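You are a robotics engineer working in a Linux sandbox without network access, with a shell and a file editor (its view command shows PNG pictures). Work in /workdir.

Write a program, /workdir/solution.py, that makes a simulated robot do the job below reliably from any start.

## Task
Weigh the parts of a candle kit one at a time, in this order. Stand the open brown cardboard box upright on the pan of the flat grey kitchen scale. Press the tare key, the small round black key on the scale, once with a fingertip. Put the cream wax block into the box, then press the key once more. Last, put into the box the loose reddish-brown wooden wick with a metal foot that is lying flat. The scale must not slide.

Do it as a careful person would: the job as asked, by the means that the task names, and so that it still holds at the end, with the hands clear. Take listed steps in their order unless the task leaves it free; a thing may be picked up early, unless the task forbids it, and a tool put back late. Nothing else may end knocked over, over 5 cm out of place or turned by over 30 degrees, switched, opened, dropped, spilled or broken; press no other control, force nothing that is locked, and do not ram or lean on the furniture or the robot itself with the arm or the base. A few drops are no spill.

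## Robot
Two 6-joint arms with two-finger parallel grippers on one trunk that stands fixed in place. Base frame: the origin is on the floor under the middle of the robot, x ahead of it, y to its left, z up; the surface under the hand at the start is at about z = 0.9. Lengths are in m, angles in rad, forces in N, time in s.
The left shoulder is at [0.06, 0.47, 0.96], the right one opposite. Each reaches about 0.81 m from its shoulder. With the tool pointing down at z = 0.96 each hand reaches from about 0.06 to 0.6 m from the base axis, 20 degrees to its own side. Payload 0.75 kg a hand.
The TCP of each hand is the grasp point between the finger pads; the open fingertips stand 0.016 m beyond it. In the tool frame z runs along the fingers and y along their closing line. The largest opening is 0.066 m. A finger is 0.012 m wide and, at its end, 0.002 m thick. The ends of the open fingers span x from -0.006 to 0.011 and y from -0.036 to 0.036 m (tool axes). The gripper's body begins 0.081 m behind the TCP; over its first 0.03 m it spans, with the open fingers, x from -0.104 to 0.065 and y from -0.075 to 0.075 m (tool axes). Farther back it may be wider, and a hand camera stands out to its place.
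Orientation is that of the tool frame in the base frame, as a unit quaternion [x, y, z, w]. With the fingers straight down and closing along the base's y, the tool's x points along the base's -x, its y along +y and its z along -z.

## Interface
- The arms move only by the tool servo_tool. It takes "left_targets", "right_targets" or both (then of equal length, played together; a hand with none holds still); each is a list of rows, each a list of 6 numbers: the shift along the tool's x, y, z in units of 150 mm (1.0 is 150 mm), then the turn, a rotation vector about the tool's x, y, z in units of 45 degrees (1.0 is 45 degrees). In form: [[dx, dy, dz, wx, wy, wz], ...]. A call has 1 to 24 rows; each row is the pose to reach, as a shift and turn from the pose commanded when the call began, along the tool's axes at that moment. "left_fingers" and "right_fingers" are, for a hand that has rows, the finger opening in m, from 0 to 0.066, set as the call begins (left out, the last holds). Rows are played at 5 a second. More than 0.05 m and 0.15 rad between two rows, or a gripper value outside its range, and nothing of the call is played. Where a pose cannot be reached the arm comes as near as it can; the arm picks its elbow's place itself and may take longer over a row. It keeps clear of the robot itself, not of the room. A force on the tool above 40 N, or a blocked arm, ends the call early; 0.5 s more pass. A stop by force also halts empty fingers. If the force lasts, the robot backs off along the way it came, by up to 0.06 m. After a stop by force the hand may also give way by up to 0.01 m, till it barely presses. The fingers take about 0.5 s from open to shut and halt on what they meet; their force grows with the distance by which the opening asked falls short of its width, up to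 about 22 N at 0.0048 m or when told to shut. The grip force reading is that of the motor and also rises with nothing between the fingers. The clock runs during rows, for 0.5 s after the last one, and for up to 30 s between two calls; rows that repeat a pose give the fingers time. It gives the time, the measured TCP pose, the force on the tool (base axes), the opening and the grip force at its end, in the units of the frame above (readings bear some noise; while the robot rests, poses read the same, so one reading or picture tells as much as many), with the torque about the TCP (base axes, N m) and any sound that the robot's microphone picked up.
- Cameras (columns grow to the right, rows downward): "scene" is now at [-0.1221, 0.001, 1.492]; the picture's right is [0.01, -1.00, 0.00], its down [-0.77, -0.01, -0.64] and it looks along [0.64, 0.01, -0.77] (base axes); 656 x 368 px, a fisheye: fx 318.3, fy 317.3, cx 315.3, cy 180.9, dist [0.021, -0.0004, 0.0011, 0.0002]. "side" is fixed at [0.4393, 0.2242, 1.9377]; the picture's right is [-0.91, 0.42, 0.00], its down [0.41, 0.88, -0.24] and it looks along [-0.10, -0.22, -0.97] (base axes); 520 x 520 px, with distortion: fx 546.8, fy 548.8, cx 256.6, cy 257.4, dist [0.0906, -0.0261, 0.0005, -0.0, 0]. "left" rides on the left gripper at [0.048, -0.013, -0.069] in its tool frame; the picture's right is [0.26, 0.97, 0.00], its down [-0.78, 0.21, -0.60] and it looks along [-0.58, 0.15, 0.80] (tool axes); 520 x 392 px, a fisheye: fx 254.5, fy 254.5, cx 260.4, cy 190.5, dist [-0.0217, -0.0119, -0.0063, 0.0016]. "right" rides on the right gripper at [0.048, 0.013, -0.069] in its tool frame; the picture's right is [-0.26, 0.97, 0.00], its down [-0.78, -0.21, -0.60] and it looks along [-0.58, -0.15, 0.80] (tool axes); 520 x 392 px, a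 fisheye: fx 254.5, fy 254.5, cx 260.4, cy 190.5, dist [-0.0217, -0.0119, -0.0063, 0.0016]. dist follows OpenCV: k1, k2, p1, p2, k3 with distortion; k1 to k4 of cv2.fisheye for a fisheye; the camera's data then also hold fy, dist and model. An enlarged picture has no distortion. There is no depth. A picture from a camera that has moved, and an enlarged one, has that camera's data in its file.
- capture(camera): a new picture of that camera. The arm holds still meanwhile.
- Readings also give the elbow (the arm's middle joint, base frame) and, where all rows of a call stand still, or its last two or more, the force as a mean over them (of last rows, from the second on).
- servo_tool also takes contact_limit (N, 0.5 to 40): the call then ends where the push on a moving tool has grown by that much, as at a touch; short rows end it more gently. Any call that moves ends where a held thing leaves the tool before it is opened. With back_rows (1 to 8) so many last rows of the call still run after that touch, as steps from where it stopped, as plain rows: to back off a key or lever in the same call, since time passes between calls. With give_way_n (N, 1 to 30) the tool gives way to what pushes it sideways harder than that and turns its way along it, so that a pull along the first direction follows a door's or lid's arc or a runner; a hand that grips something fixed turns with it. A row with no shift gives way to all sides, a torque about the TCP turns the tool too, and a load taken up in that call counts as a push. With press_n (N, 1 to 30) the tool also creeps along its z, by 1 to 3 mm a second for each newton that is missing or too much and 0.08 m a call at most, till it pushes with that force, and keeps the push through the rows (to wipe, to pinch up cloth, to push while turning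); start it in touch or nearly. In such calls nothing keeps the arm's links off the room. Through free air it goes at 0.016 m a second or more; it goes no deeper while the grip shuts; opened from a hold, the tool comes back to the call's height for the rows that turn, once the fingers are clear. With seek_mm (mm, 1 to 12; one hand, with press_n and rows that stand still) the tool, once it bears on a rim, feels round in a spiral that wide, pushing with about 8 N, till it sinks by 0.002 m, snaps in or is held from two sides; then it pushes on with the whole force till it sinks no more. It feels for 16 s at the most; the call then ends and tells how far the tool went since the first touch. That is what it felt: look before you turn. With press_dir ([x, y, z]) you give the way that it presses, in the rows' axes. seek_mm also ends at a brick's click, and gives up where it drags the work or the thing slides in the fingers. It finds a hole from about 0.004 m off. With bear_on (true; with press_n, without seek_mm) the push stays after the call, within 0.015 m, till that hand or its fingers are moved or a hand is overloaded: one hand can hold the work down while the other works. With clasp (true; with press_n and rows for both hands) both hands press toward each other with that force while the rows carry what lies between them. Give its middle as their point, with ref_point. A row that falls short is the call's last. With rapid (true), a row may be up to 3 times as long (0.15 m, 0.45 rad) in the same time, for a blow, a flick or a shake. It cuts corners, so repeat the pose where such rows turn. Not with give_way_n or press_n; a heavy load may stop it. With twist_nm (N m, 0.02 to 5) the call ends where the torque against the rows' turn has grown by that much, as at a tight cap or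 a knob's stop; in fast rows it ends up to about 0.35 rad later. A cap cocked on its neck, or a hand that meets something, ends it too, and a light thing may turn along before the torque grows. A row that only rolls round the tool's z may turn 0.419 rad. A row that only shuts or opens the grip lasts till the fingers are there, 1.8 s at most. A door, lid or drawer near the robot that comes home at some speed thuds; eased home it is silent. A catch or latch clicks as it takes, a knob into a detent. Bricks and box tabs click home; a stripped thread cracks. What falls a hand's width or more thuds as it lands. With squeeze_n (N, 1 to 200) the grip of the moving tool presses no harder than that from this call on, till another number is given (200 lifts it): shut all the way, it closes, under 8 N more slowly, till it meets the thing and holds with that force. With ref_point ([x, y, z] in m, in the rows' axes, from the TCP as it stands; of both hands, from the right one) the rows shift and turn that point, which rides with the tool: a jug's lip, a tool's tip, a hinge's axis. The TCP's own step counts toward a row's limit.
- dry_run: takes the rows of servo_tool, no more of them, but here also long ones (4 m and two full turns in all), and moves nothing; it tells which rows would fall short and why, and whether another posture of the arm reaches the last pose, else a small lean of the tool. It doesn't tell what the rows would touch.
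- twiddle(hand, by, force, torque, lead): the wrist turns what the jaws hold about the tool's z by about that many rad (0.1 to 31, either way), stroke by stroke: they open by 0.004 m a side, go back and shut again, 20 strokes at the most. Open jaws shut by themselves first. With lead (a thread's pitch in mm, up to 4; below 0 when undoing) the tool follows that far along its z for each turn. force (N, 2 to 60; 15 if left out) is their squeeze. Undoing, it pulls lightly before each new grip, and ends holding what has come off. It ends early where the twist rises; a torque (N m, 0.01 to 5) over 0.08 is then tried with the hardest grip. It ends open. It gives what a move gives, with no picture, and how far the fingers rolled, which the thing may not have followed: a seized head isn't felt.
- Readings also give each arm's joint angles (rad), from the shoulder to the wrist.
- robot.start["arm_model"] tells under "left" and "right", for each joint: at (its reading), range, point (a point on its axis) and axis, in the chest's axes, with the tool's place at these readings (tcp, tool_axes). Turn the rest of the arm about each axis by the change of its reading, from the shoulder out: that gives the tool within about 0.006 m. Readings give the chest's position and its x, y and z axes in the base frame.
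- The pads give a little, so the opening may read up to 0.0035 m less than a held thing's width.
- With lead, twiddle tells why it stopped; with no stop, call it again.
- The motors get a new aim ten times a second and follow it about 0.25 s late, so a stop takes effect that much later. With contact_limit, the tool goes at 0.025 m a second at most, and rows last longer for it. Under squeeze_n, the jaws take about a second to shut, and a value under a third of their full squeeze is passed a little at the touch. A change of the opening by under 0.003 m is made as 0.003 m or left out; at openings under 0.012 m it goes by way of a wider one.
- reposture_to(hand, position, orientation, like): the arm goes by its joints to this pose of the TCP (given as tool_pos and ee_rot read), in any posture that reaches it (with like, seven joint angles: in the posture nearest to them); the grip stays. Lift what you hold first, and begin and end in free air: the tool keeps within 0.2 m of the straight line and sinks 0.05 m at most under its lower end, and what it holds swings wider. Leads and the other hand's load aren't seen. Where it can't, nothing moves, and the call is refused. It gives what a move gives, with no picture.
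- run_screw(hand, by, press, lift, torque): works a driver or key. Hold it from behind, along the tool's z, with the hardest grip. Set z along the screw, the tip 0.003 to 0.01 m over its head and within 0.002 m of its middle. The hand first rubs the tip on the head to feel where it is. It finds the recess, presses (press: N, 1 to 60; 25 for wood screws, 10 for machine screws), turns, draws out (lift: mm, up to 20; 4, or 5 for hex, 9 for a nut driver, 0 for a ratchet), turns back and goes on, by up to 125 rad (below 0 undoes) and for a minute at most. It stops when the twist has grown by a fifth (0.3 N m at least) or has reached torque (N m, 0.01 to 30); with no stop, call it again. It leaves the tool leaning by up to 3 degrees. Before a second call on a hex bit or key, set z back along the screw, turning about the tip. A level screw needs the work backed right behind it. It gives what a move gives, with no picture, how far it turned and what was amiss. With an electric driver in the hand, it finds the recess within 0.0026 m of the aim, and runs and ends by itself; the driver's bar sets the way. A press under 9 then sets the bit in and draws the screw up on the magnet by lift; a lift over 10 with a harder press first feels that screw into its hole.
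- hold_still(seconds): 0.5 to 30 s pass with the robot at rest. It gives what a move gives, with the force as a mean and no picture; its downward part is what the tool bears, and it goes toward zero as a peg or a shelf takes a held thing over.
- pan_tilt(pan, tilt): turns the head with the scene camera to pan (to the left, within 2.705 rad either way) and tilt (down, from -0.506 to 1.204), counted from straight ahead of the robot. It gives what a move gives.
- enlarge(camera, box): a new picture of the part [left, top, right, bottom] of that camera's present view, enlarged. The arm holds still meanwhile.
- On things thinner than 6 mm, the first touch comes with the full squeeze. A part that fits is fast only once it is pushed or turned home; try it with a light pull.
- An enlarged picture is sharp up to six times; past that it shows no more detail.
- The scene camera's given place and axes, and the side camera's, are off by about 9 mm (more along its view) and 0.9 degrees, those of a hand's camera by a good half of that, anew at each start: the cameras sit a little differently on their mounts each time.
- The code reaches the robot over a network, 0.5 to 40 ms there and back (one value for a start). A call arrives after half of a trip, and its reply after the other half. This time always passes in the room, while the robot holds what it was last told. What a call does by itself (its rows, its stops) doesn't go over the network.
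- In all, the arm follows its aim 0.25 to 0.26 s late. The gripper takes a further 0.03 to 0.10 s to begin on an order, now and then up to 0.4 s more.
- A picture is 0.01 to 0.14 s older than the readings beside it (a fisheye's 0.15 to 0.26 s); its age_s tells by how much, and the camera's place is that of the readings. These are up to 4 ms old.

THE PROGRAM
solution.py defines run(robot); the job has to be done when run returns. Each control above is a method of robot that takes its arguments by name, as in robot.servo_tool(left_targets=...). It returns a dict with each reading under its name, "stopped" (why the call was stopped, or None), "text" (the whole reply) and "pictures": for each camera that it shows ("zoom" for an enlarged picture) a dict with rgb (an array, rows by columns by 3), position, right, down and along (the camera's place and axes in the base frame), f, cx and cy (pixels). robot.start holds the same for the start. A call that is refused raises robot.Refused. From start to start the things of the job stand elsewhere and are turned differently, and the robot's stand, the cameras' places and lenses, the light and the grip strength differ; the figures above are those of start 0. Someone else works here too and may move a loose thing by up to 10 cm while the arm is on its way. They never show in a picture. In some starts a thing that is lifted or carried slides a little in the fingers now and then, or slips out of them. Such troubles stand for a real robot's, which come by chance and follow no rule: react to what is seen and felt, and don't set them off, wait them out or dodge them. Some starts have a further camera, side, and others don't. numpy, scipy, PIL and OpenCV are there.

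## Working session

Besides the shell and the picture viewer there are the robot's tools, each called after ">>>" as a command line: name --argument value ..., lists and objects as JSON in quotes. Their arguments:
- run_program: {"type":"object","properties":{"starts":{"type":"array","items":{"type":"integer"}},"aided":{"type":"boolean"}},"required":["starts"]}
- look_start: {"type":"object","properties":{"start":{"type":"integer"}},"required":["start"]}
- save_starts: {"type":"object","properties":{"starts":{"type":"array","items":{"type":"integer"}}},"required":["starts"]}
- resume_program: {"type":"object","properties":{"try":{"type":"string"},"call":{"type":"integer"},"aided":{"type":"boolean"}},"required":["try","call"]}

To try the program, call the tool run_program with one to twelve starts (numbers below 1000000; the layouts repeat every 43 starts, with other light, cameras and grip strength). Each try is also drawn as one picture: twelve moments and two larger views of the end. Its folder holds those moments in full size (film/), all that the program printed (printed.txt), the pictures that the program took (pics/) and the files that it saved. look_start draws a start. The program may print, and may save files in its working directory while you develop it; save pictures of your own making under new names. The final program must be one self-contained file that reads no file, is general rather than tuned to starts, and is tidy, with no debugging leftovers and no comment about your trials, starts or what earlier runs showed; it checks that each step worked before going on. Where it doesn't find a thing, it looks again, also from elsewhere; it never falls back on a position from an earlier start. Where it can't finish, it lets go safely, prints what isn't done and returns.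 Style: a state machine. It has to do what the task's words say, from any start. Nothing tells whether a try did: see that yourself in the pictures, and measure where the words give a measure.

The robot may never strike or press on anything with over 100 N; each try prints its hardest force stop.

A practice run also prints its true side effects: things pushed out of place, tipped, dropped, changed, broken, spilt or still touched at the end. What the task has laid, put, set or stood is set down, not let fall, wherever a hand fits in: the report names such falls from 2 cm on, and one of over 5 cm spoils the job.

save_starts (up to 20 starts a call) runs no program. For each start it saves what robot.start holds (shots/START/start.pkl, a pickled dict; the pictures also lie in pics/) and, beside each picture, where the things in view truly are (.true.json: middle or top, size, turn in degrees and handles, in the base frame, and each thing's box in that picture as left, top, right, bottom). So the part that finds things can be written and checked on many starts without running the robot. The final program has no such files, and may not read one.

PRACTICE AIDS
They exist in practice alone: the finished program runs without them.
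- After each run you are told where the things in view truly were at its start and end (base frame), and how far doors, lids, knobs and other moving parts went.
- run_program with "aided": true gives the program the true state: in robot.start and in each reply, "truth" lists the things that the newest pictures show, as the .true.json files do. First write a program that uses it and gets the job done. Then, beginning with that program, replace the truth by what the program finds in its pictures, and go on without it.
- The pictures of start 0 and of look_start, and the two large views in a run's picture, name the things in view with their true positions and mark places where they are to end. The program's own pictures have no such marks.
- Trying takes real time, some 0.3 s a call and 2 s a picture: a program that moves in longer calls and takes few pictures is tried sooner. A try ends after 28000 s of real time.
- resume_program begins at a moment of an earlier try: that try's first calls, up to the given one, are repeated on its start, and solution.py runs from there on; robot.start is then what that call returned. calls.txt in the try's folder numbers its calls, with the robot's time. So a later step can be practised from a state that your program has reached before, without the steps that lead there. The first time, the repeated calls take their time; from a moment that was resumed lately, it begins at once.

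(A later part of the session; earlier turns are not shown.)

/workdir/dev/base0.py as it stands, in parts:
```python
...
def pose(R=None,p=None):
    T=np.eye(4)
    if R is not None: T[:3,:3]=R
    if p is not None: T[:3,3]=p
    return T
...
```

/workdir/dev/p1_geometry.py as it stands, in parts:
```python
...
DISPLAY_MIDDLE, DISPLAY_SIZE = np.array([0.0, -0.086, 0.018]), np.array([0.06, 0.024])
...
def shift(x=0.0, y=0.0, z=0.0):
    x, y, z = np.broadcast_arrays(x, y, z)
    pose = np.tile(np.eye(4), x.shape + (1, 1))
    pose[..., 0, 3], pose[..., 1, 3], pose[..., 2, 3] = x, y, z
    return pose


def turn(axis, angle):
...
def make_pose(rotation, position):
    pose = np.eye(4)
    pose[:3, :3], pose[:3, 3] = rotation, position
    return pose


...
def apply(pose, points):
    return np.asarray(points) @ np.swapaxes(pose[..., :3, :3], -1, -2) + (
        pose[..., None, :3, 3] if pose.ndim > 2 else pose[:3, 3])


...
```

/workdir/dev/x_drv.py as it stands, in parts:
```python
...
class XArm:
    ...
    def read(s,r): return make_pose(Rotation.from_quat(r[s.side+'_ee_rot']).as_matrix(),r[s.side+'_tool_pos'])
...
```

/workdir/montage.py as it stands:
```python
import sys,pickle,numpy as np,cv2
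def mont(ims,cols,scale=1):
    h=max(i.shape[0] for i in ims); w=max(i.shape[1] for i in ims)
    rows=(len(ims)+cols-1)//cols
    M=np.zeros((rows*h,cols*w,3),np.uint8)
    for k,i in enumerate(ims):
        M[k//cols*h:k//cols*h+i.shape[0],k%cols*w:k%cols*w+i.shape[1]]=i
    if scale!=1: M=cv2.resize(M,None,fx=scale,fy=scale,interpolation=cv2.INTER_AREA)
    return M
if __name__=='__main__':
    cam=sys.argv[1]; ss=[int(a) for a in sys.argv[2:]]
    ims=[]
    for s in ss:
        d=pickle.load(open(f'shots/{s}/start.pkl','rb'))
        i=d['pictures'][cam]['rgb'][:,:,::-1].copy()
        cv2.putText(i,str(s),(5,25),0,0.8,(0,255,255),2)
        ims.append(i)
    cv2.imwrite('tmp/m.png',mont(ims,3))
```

View /workdir/tmp/m.png

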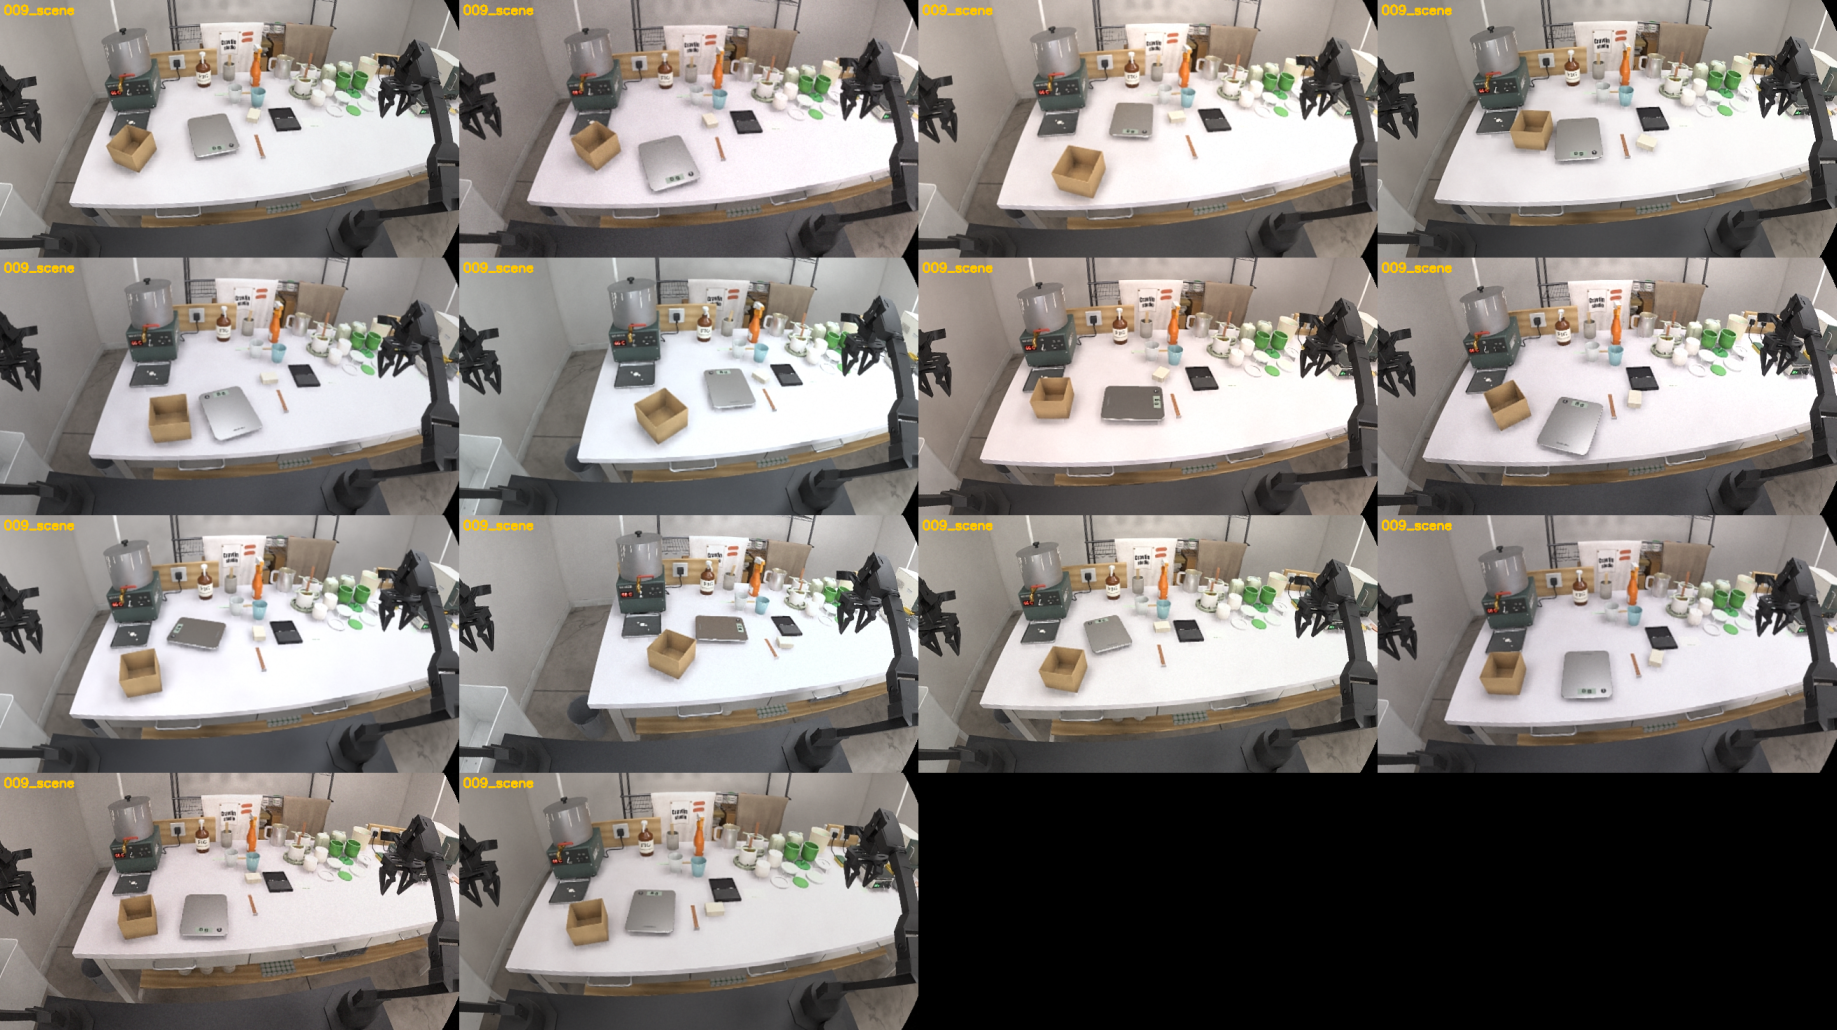

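```bash
cd /workdir && cat > dev/p2_vision.py <<'E'


# ---------------------------------------------------------------- pictures

class View:
    """A picture, white-balanced on the bench top, with its lens and its camera's nominal pose."""
    ANGLES = np.linspace(0, 1.5, 1501)

    def __init__(self, picture, camera):
        self.camera = camera
        axes = np.column_stack([picture["right"], picture["down"], picture["along"]])
        self.nominal = make_pose(Rotation.from_matrix(axes).as_matrix(), picture["position"])
        self.focal = np.array([picture["f"], picture.get("fy", picture["f"])])
        self.centre = np.array([picture["cx"], picture["cy"]])
        radius = self.ANGLES if picture.get("model") == "fisheye" else np.tan(self.ANGLES)
        if picture.get("model") == "fisheye":
            radius = radius * np.polyval(np.r_[np.asarray(picture["dist"])[::-1], 1], radius ** 2)
        self.radius = np.maximum.accumulate(radius)
        rgb = np.asarray(picture["rgb"], np.float32)
        self.size = np.array(rgb.shape[1::-1])
        self.colour = cv2.GaussianBlur(rgb / self.white(rgb), (0, 0), 0.8)

    @staticmethod
    def white(rgb):
        """The colour of the bench top: the bright, nearly neutral pixels."""
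        pixels = rgb[::4, ::4].reshape(-1, 3)
        neutral = pixels[(pixels.min(1) > 0.8 * pixels.max(1)) & (pixels.min(1) > 70)]
        if len(neutral) < 200:
            return np.full(3, 230, np.float32)
        level = neutral.mean(1)
        return np.median(neutral[(level >= np.percentile(level, 60)) & (level <= np.percentile(level, 92))], 0)

    def pixels(self, points):
        """Where points in the camera's frame appear."""
        off = np.hypot(points[..., 0], points[..., 1]) + 1e-12
        radius = np.interp(np.arctan2(off, points[..., 2]), self.ANGLES, self.radius)
        return self.centre + self.focal * points[..., :2] * (radius / off)[..., None]

    def rays(self, pixels):
        off = (np.asarray(pixels, float) - self.centre) / self.focal
        radius = norm(off, axis=-1, keepdims=True) + 1e-12
        angle = np.interp(radius, self.radius, self.ANGLES)
        return np.concatenate([off * np.sin(angle) / radius, np.cos(angle)], -1)

    def sample(self, pixels):
        """The colours at the pixels; black off the picture."""
        where = [pixels[..., 1], pixels[..., 0]]
        return np.stack([map_coordinates(self.colour[..., k], where, order=1) for k in range(3)], -1)
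E
cat > tmp/lib.py <<'E'
import sys,glob,pickle,time,json,os
sys.path.insert(0,'.')
for f in sorted(glob.glob('dev/p[1-4]*.py')): exec(open(f).read())
from montage import mont
np.set_printoptions(precision=2,suppress=True,linewidth=200)
def true_things(T):
    th={t['name']:t for t in T}; out={}
    for k,n,z,dy in(('box','open gift box',.9,0),('scale','kitchen scale',.9,0),('wax','wax block',.914,0),('wick','spare wooden wick',.904,90)):
        if n in th: out[k]=shift(*th[n]['centre'][:2],z)@turn('z',math.radians(th[n]['yaw']+dy))@turn('y',.053*(k=='wick'))
    return out
def load(run):
    L=pickle.load(open(run+'/log.pkl','rb'))
    for t,r in L:
        if 'pic' in r: r['pic']['rgb']=cv2.imdecode(r['pic']['rgb'],1)
    return L
DATA=sorted(glob.glob('runs/00[67]_*'))
E
cat > tmp/g.py <<'E'
exec(open('tmp/lib.py').read())
ims=[];ims2=[]
def feat(v):
    c=v.colour; l=c.mean(2)+.05
    F=np.stack([(c[...,0]-c[...,1])/l*2,(c[...,1]-.5*(c[...,0]+c[...,2]))/l*6,(c[...,1]-c[...,2])/l*3],-1)
    return np.clip(F*255+30,0,255).astype('u1')
for run in DATA:
    L=load(run)
    for t,r in L:
        if t=='zoom' and r['name']=='wax':
            v=View(r['pic'],'scene'); th=true_things(r['truth']); m=(v.colour[...,1]-v.colour[...,2]>.05); n,lab,st,ce=cv2.connectedComponentsWithStats(m.astype('u1')); k=1+np.argmin(norm(ce[1:]-328,axis=1)+1e3*(st[1:,4]<500)); c=v.colour[lab==k]; l=c.mean(1)
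            print(run[-2:],'white',View.white(r['pic']['rgb']*1.),'wax top',np.median(c[l>np.percentile(l,60)],0),'side',np.median(c[l<np.percentile(l,25)],0),end=' ')
        if t=='hand' and r['name']=='wax': h=r
    v=View(h['pic'],'x'); print('hand white',View.white(h['pic']['rgb']*1.))
    ims+= [h['pic']['rgb'][:,:,::-1]]; ims2+=[feat(v)[:,:,::-1]]
cv2.imwrite('tmp/m.png',mont(ims[:5]+ims2[:5]+ims[5:10]+ims2[5:10],5,.65))
E
python3 tmp/g.py
```

```text
43 white [201. 195. 198.] wax top [1.03 1.01 0.89] side [0.8  0.78 0.7 ] hand white [193. 183. 181.]
44 white [201. 191. 197.] wax top [1.03 1.   0.89] side [0.77 0.74 0.66] hand white [218. 210. 209.]
46 white [218. 207. 205.] wax top [1.02 1.   0.88] side [0.82 0.79 0.72] hand white [235. 218. 210.]
48 white [214. 208. 211.] wax top [0.99 0.96 0.84] side [0.78 0.76 0.67] hand white [223. 219. 226.]
49 white [188. 186. 194.] wax top [1.02 0.99 0.87] side [0.78 0.75 0.67] hand white [241. 236. 245.]
50 white [210. 212. 219.] wax top [1.03 1.01 0.9 ] side [0.71 0.69 0.61] hand white [228. 220. 223.]
56 white [210. 195. 193.] wax top [1.05 1.02 0.9 ] side [0.8  0.78 0.7 ] hand white [205. 191. 186.]
58 white [215. 207. 213.] wax top [0.99 0.96 0.85] side [0.81 0.78 0.69] hand white [192. 192. 200.]
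60 white [209. 208. 217.] wax top [1.02 0.99 0.87] side [0.81 0.78 0.69] hand white [223. 221. 227.]
63 white [228. 229. 238.] wax top [1.   0.97 0.86] side [0.69 0.66 0.58] hand white [187. 179. 178.]
66 white [204. 199. 199.] wax top [1.02 0.99 0.88] side [0.8  0.77 0.69] hand white [194. 192. 200.]
71 white [203. 197. 205.] wax top [0.99 0.96 0.85] side [0.8  0.77 0.68] hand white [197. 192. 197.]
80 white [195. 182. 185.] wax top [1.02 1.   0.88] side [0.77 0.75 0.66] hand white [223. 212. 215.]
82 white [197. 191. 193.] wax top [0.99 0.96 0.85] side [0.78 0.75 0.67] hand white [213. 209. 215.]
```

View /workdir/tmp/m.png

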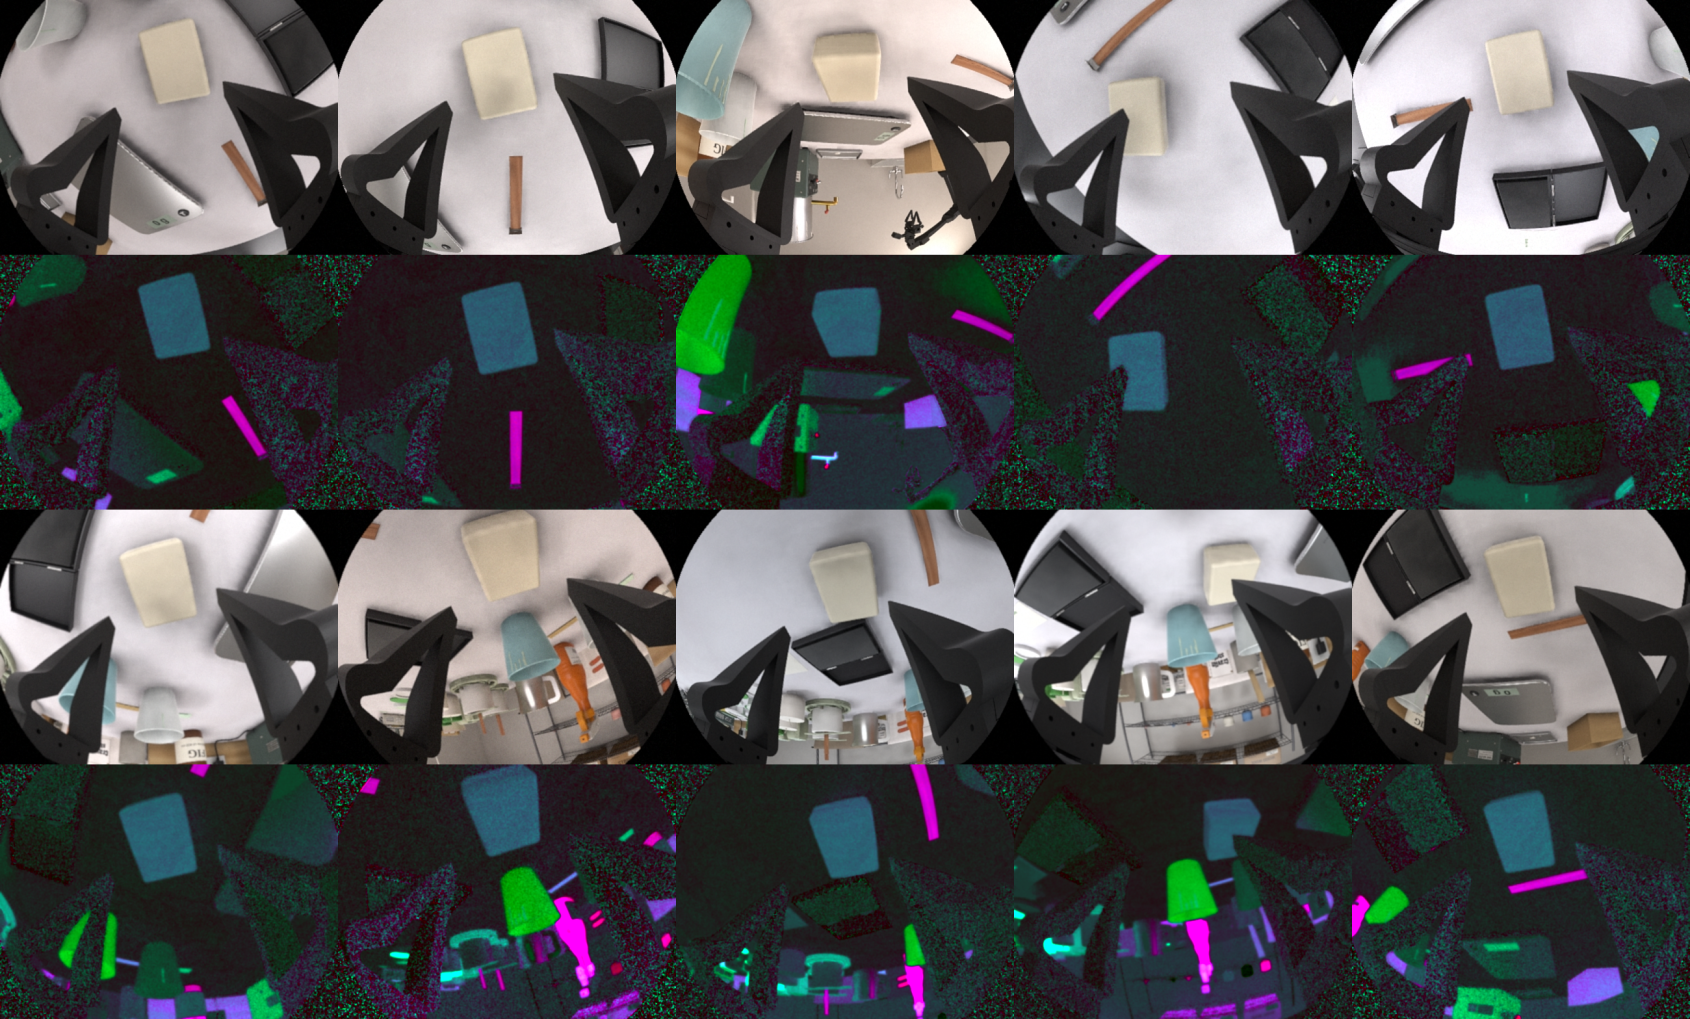

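```bash
cd /workdir && cat > tmp/h.py <<'E'
exec(open('tmp/lib.py').read())
S={}
for run in DATA:
    L=load(run)
    for t,r in L:
        if t not in('zoom','hand'): continue
        v=View(r['pic'],'x'); c=v.colour; l=c.mean(2); red=(c[...,0]-c[...,1])/(l+.02); yel=(c[...,1]-c[...,2])/(l+.02); n=r['name']
        m={'box':(yel>.15)&(red>.05)&(l>.1),'wick':(red>.2)&(l>.2),'wax':(yel>.06)&(abs(red)<.1)&(l>.4),'scale':(red<-.06)&(l>.3)}[n]
        m=cv2.erode(m.astype('u1'),np.ones((5,5))); k,lab,st,ce=cv2.connectedComponentsWithStats(m); th=true_things(r['truth'])
        if k<2 or n not in th: continue
        p=v.pixels(apply(inv(v.nominal)@th[n],DISPLAY_MIDDLE if n=='scale' else np.zeros(3)))
        j=1+np.argmin(norm(ce[1:]-p,axis=1)+1e3*(st[1:,4]<300)); sel=lab==j
        S.setdefault((n,t),[]).append(np.percentile(np.stack([l[sel],red[sel],yel[sel],red[sel]/(yel[sel]+1e-3)],1),[3,50,97],axis=0))
for k,a in S.items():
    a=np.array(a); print(k,len(a),'\n  lo',np.percentile(a[:,0],5,axis=0),'med',np.percentile(a[:,1],5,axis=0),np.percentile(a[:,1],95,axis=0),'hi',np.percentile(a[:,2],95,axis=0))
rows=[]
for i,run in enumerate(DATA):
    for t,r in load(run)[1:]:
        if t=='move': rows.append((i*2+(r['side']=='left'),r['q'],r['d'],r['lag']))
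import matplotlib; 
E
python3 tmp/h.py 2>&1 | tail -22; cat > tmp/i.py <<'E'
exec(open('tmp/lib.py').read())
rows=[]
for i,run in enumerate(DATA):
    seen=set()
    for t,r in load(run)[1:]:
        if t=='move':
            if r['side'] in seen: rows.append((i*2+(r['side']=='left'),r['q'],r['d'],r['lag']))
            seen.add(r['side'])
I,Q,D,G=map(np.array,zip(*rows)); G=G*1000
fore=np.sin(Q[:,1]+Q[:,2]); hand=np.sin(Q[:,1]+Q[:,2]+Q[:,4]*np.cos(Q[:,3]))
for j in range(6):
    for sg in(1,-1):
        m=D[:,j]*sg>.01; X=np.stack([np.ones(len(Q)),np.sin(Q[:,1]),fore,hand],1)[m]; y=G[m,j]
        c=np.linalg.lstsq(X,y,rcond=None)[0]; e=y-X@c; per=np.array([e[I[m]==k].mean() for k in I[m]])
        print(j,sg,m.sum(),'mean %.1f sd %.1f'%(y.mean(),y.std()),'coef',c,'res %.1f within %.1f'%(e.std(),(e-per).std()))
m=I==4
for q,d,g in zip(Q[m],D[m],G[m]): print(q,np.sign(d).astype(int),g.round(0))
E
python3 tmp/i.py
```

```text
('scale', 'zoom') 14 
  lo [ 0.69 -0.12  0.08 -1.27] med [ 0.71 -0.11  0.09 -1.17] [ 0.75 -0.1   0.1  -1.  ] hi [ 0.76 -0.09  0.11 -0.93]
('box', 'zoom') 14 
  lo [0.21 0.17 0.24 0.56] med [0.51 0.2  0.29 0.67] [0.55 0.21 0.31 0.73] hi [0.69 0.33 0.4  0.89]
('wax', 'zoom') 14 
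  lo [0.61 0.01 0.08 0.09] med [0.92 0.02 0.11 0.18] [0.97 0.03 0.12 0.28] hi [1.03 0.05 0.13 0.49]
('wick', 'zoom') 14 
  lo [0.47 0.32 0.24 1.26] med [0.53 0.36 0.25 1.42] [0.55 0.38 0.26 1.49] hi [0.61 0.43 0.29 1.67]
('box', 'hand') 28 
  lo [0.16 0.17 0.24 0.6 ] med [0.36 0.22 0.28 0.73] [0.57 0.24 0.31 0.83] hi [0.8  0.4  0.44 0.96]
('wax', 'hand') 28 
  lo [0.64 0.01 0.09 0.13] med [0.85 0.02 0.1  0.2 ] [0.99 0.03 0.12 0.3 ] hi [1.05 0.04 0.13 0.39]
('wick', 'hand') 28 
  lo [0.41 0.32 0.22 1.27] med [0.49 0.35 0.24 1.43] [0.58 0.38 0.26 1.59] hi [0.62 0.42 0.28 1.75]
Traceback (most recent call last):
  File "/workdir/tmp/h.py", line 20, in <module>
    import matplotlib;
    ^^^^^^^^^^^^^^^^^
ModuleNotFoundError: No module named 'matplotlib'
0 1 43 mean -2.6 sd 3.4 coef [ 10.35  -0.53 -14.23   0.14] res 3.3 within 1.8
0 -1 14 mean 2.1 sd 3.0 coef [ 83.53   1.47 -91.57   7.74] res 2.7 within 0.0
1 1 93 mean 2.5 sd 5.7 coef [ 10.08   8.3  -13.01   4.55] res 4.9 within 4.1
1 -1 77 mean 31.4 sd 11.5 coef [15.45 28.14 10.63  5.31] res 6.2 within 5.8
2 1 69 mean -1.3 sd 9.6 coef [-91.98  -9.67 100.39 -12.05] res 8.5 within 7.1
2 -1 73 mean 12.9 sd 9.4 coef [-37.93   2.38  59.27  -8.57] res 8.7 within 7.7
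3 1 42 mean -2.1 sd 3.5 coef [-6.2  -3.76  5.14 -0.11] res 3.2 within 2.2
3 -1 41 mean 3.3 sd 4.2 coef [-2.96  3.21  6.11  1.08] res 4.1 within 3.0
4 1 63 mean -3.1 sd 6.2 coef [ 1.18 -0.43 -6.14  3.98] res 6.1 within 5.2
4 -1 80 mean 5.3 sd 5.4 coef [ 22.18   3.5  -21.59   6.57] res 4.8 within 4.0
5 1 58 mean -3.1 sd 4.7 coef [ 13.73  -0.92 -18.97   2.25] res 4.6 within 3.7
5 -1 58 mean 3.0 sd 3.9 coef [ 12.43  -0.13 -10.54   1.48] res 3.9 within 3.2
[ 1.24  0.52  0.63  0.02  0.79 -0.02] [ 1  1 -1  1 -1  1] [-4.  4. 19.  5. -2. -6.]
[ 1.24  0.82  0.62  0.01  0.8  -0.01] [ 1  1 -1 -1  1  1] [-2.  5. 13. -1.  5.  0.]
[ 1.24  0.81  0.81  0.02  0.62 -0.02] [-1 -1  1  1 -1 -1] [ 1. 53. -7. -3. 11.  8.]
[ 1.25  0.52  0.62  0.01  0.8  -0.01] [ 1 -1 -1 -1  1  1] [ 1. 39. 12. -4.  3.  7.]
[-0.26 -0.24  1.31 -0.    2.06 -0.26] [-1 -1  1 -1  1 -1] [ 1. 13.  2. -0. -1. -4.]
[ 0.13  0.68  0.39  0.66  1.65 -1.52] [ 1  1 -1  1 -1 -1] [-1. 12. -1. -5. 11. 11.]
[ 0.13  0.96  0.44  0.66  1.63 -1.53] [-1  1  1  1 -1 -1] [  2.  -9.  33.  -3. -14.  -6.]
[ 0.13  1.    0.53  0.65  1.53 -1.61] [ 1  1  1 -1 -1 -1] [-2.  6. -8. -1. 10.  4.]
[ 0.13  0.67  0.41  0.65  1.64 -1.52] [-1 -1 -1  1  1  1] [ 4. 40. 20. -6. -8. -4.]
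[ 0.64 -0.07  1.44 -0.13  1.29 -2.48] [ 1 -1  1 -1 -1 -1] [ 3. 26.  2.  2.  0. 10.]
[ 0.64  0.24  1.43 -0.13  1.3  -2.48] [-1  1 -1  1  1 -1] [ 5.  1. 12. -1.  1.  7.]
[ 0.63  0.27  1.56 -0.14  1.14 -2.46] [-1  1  1 -1 -1  1] [ 4.  2. -4.  5.  7. -7.]
[ 0.64 -0.07  1.44 -0.14  1.3  -2.48] [-1 -1 -1  1  1 -1] [ 4. 25. 16. -5. -2. 10.]
```

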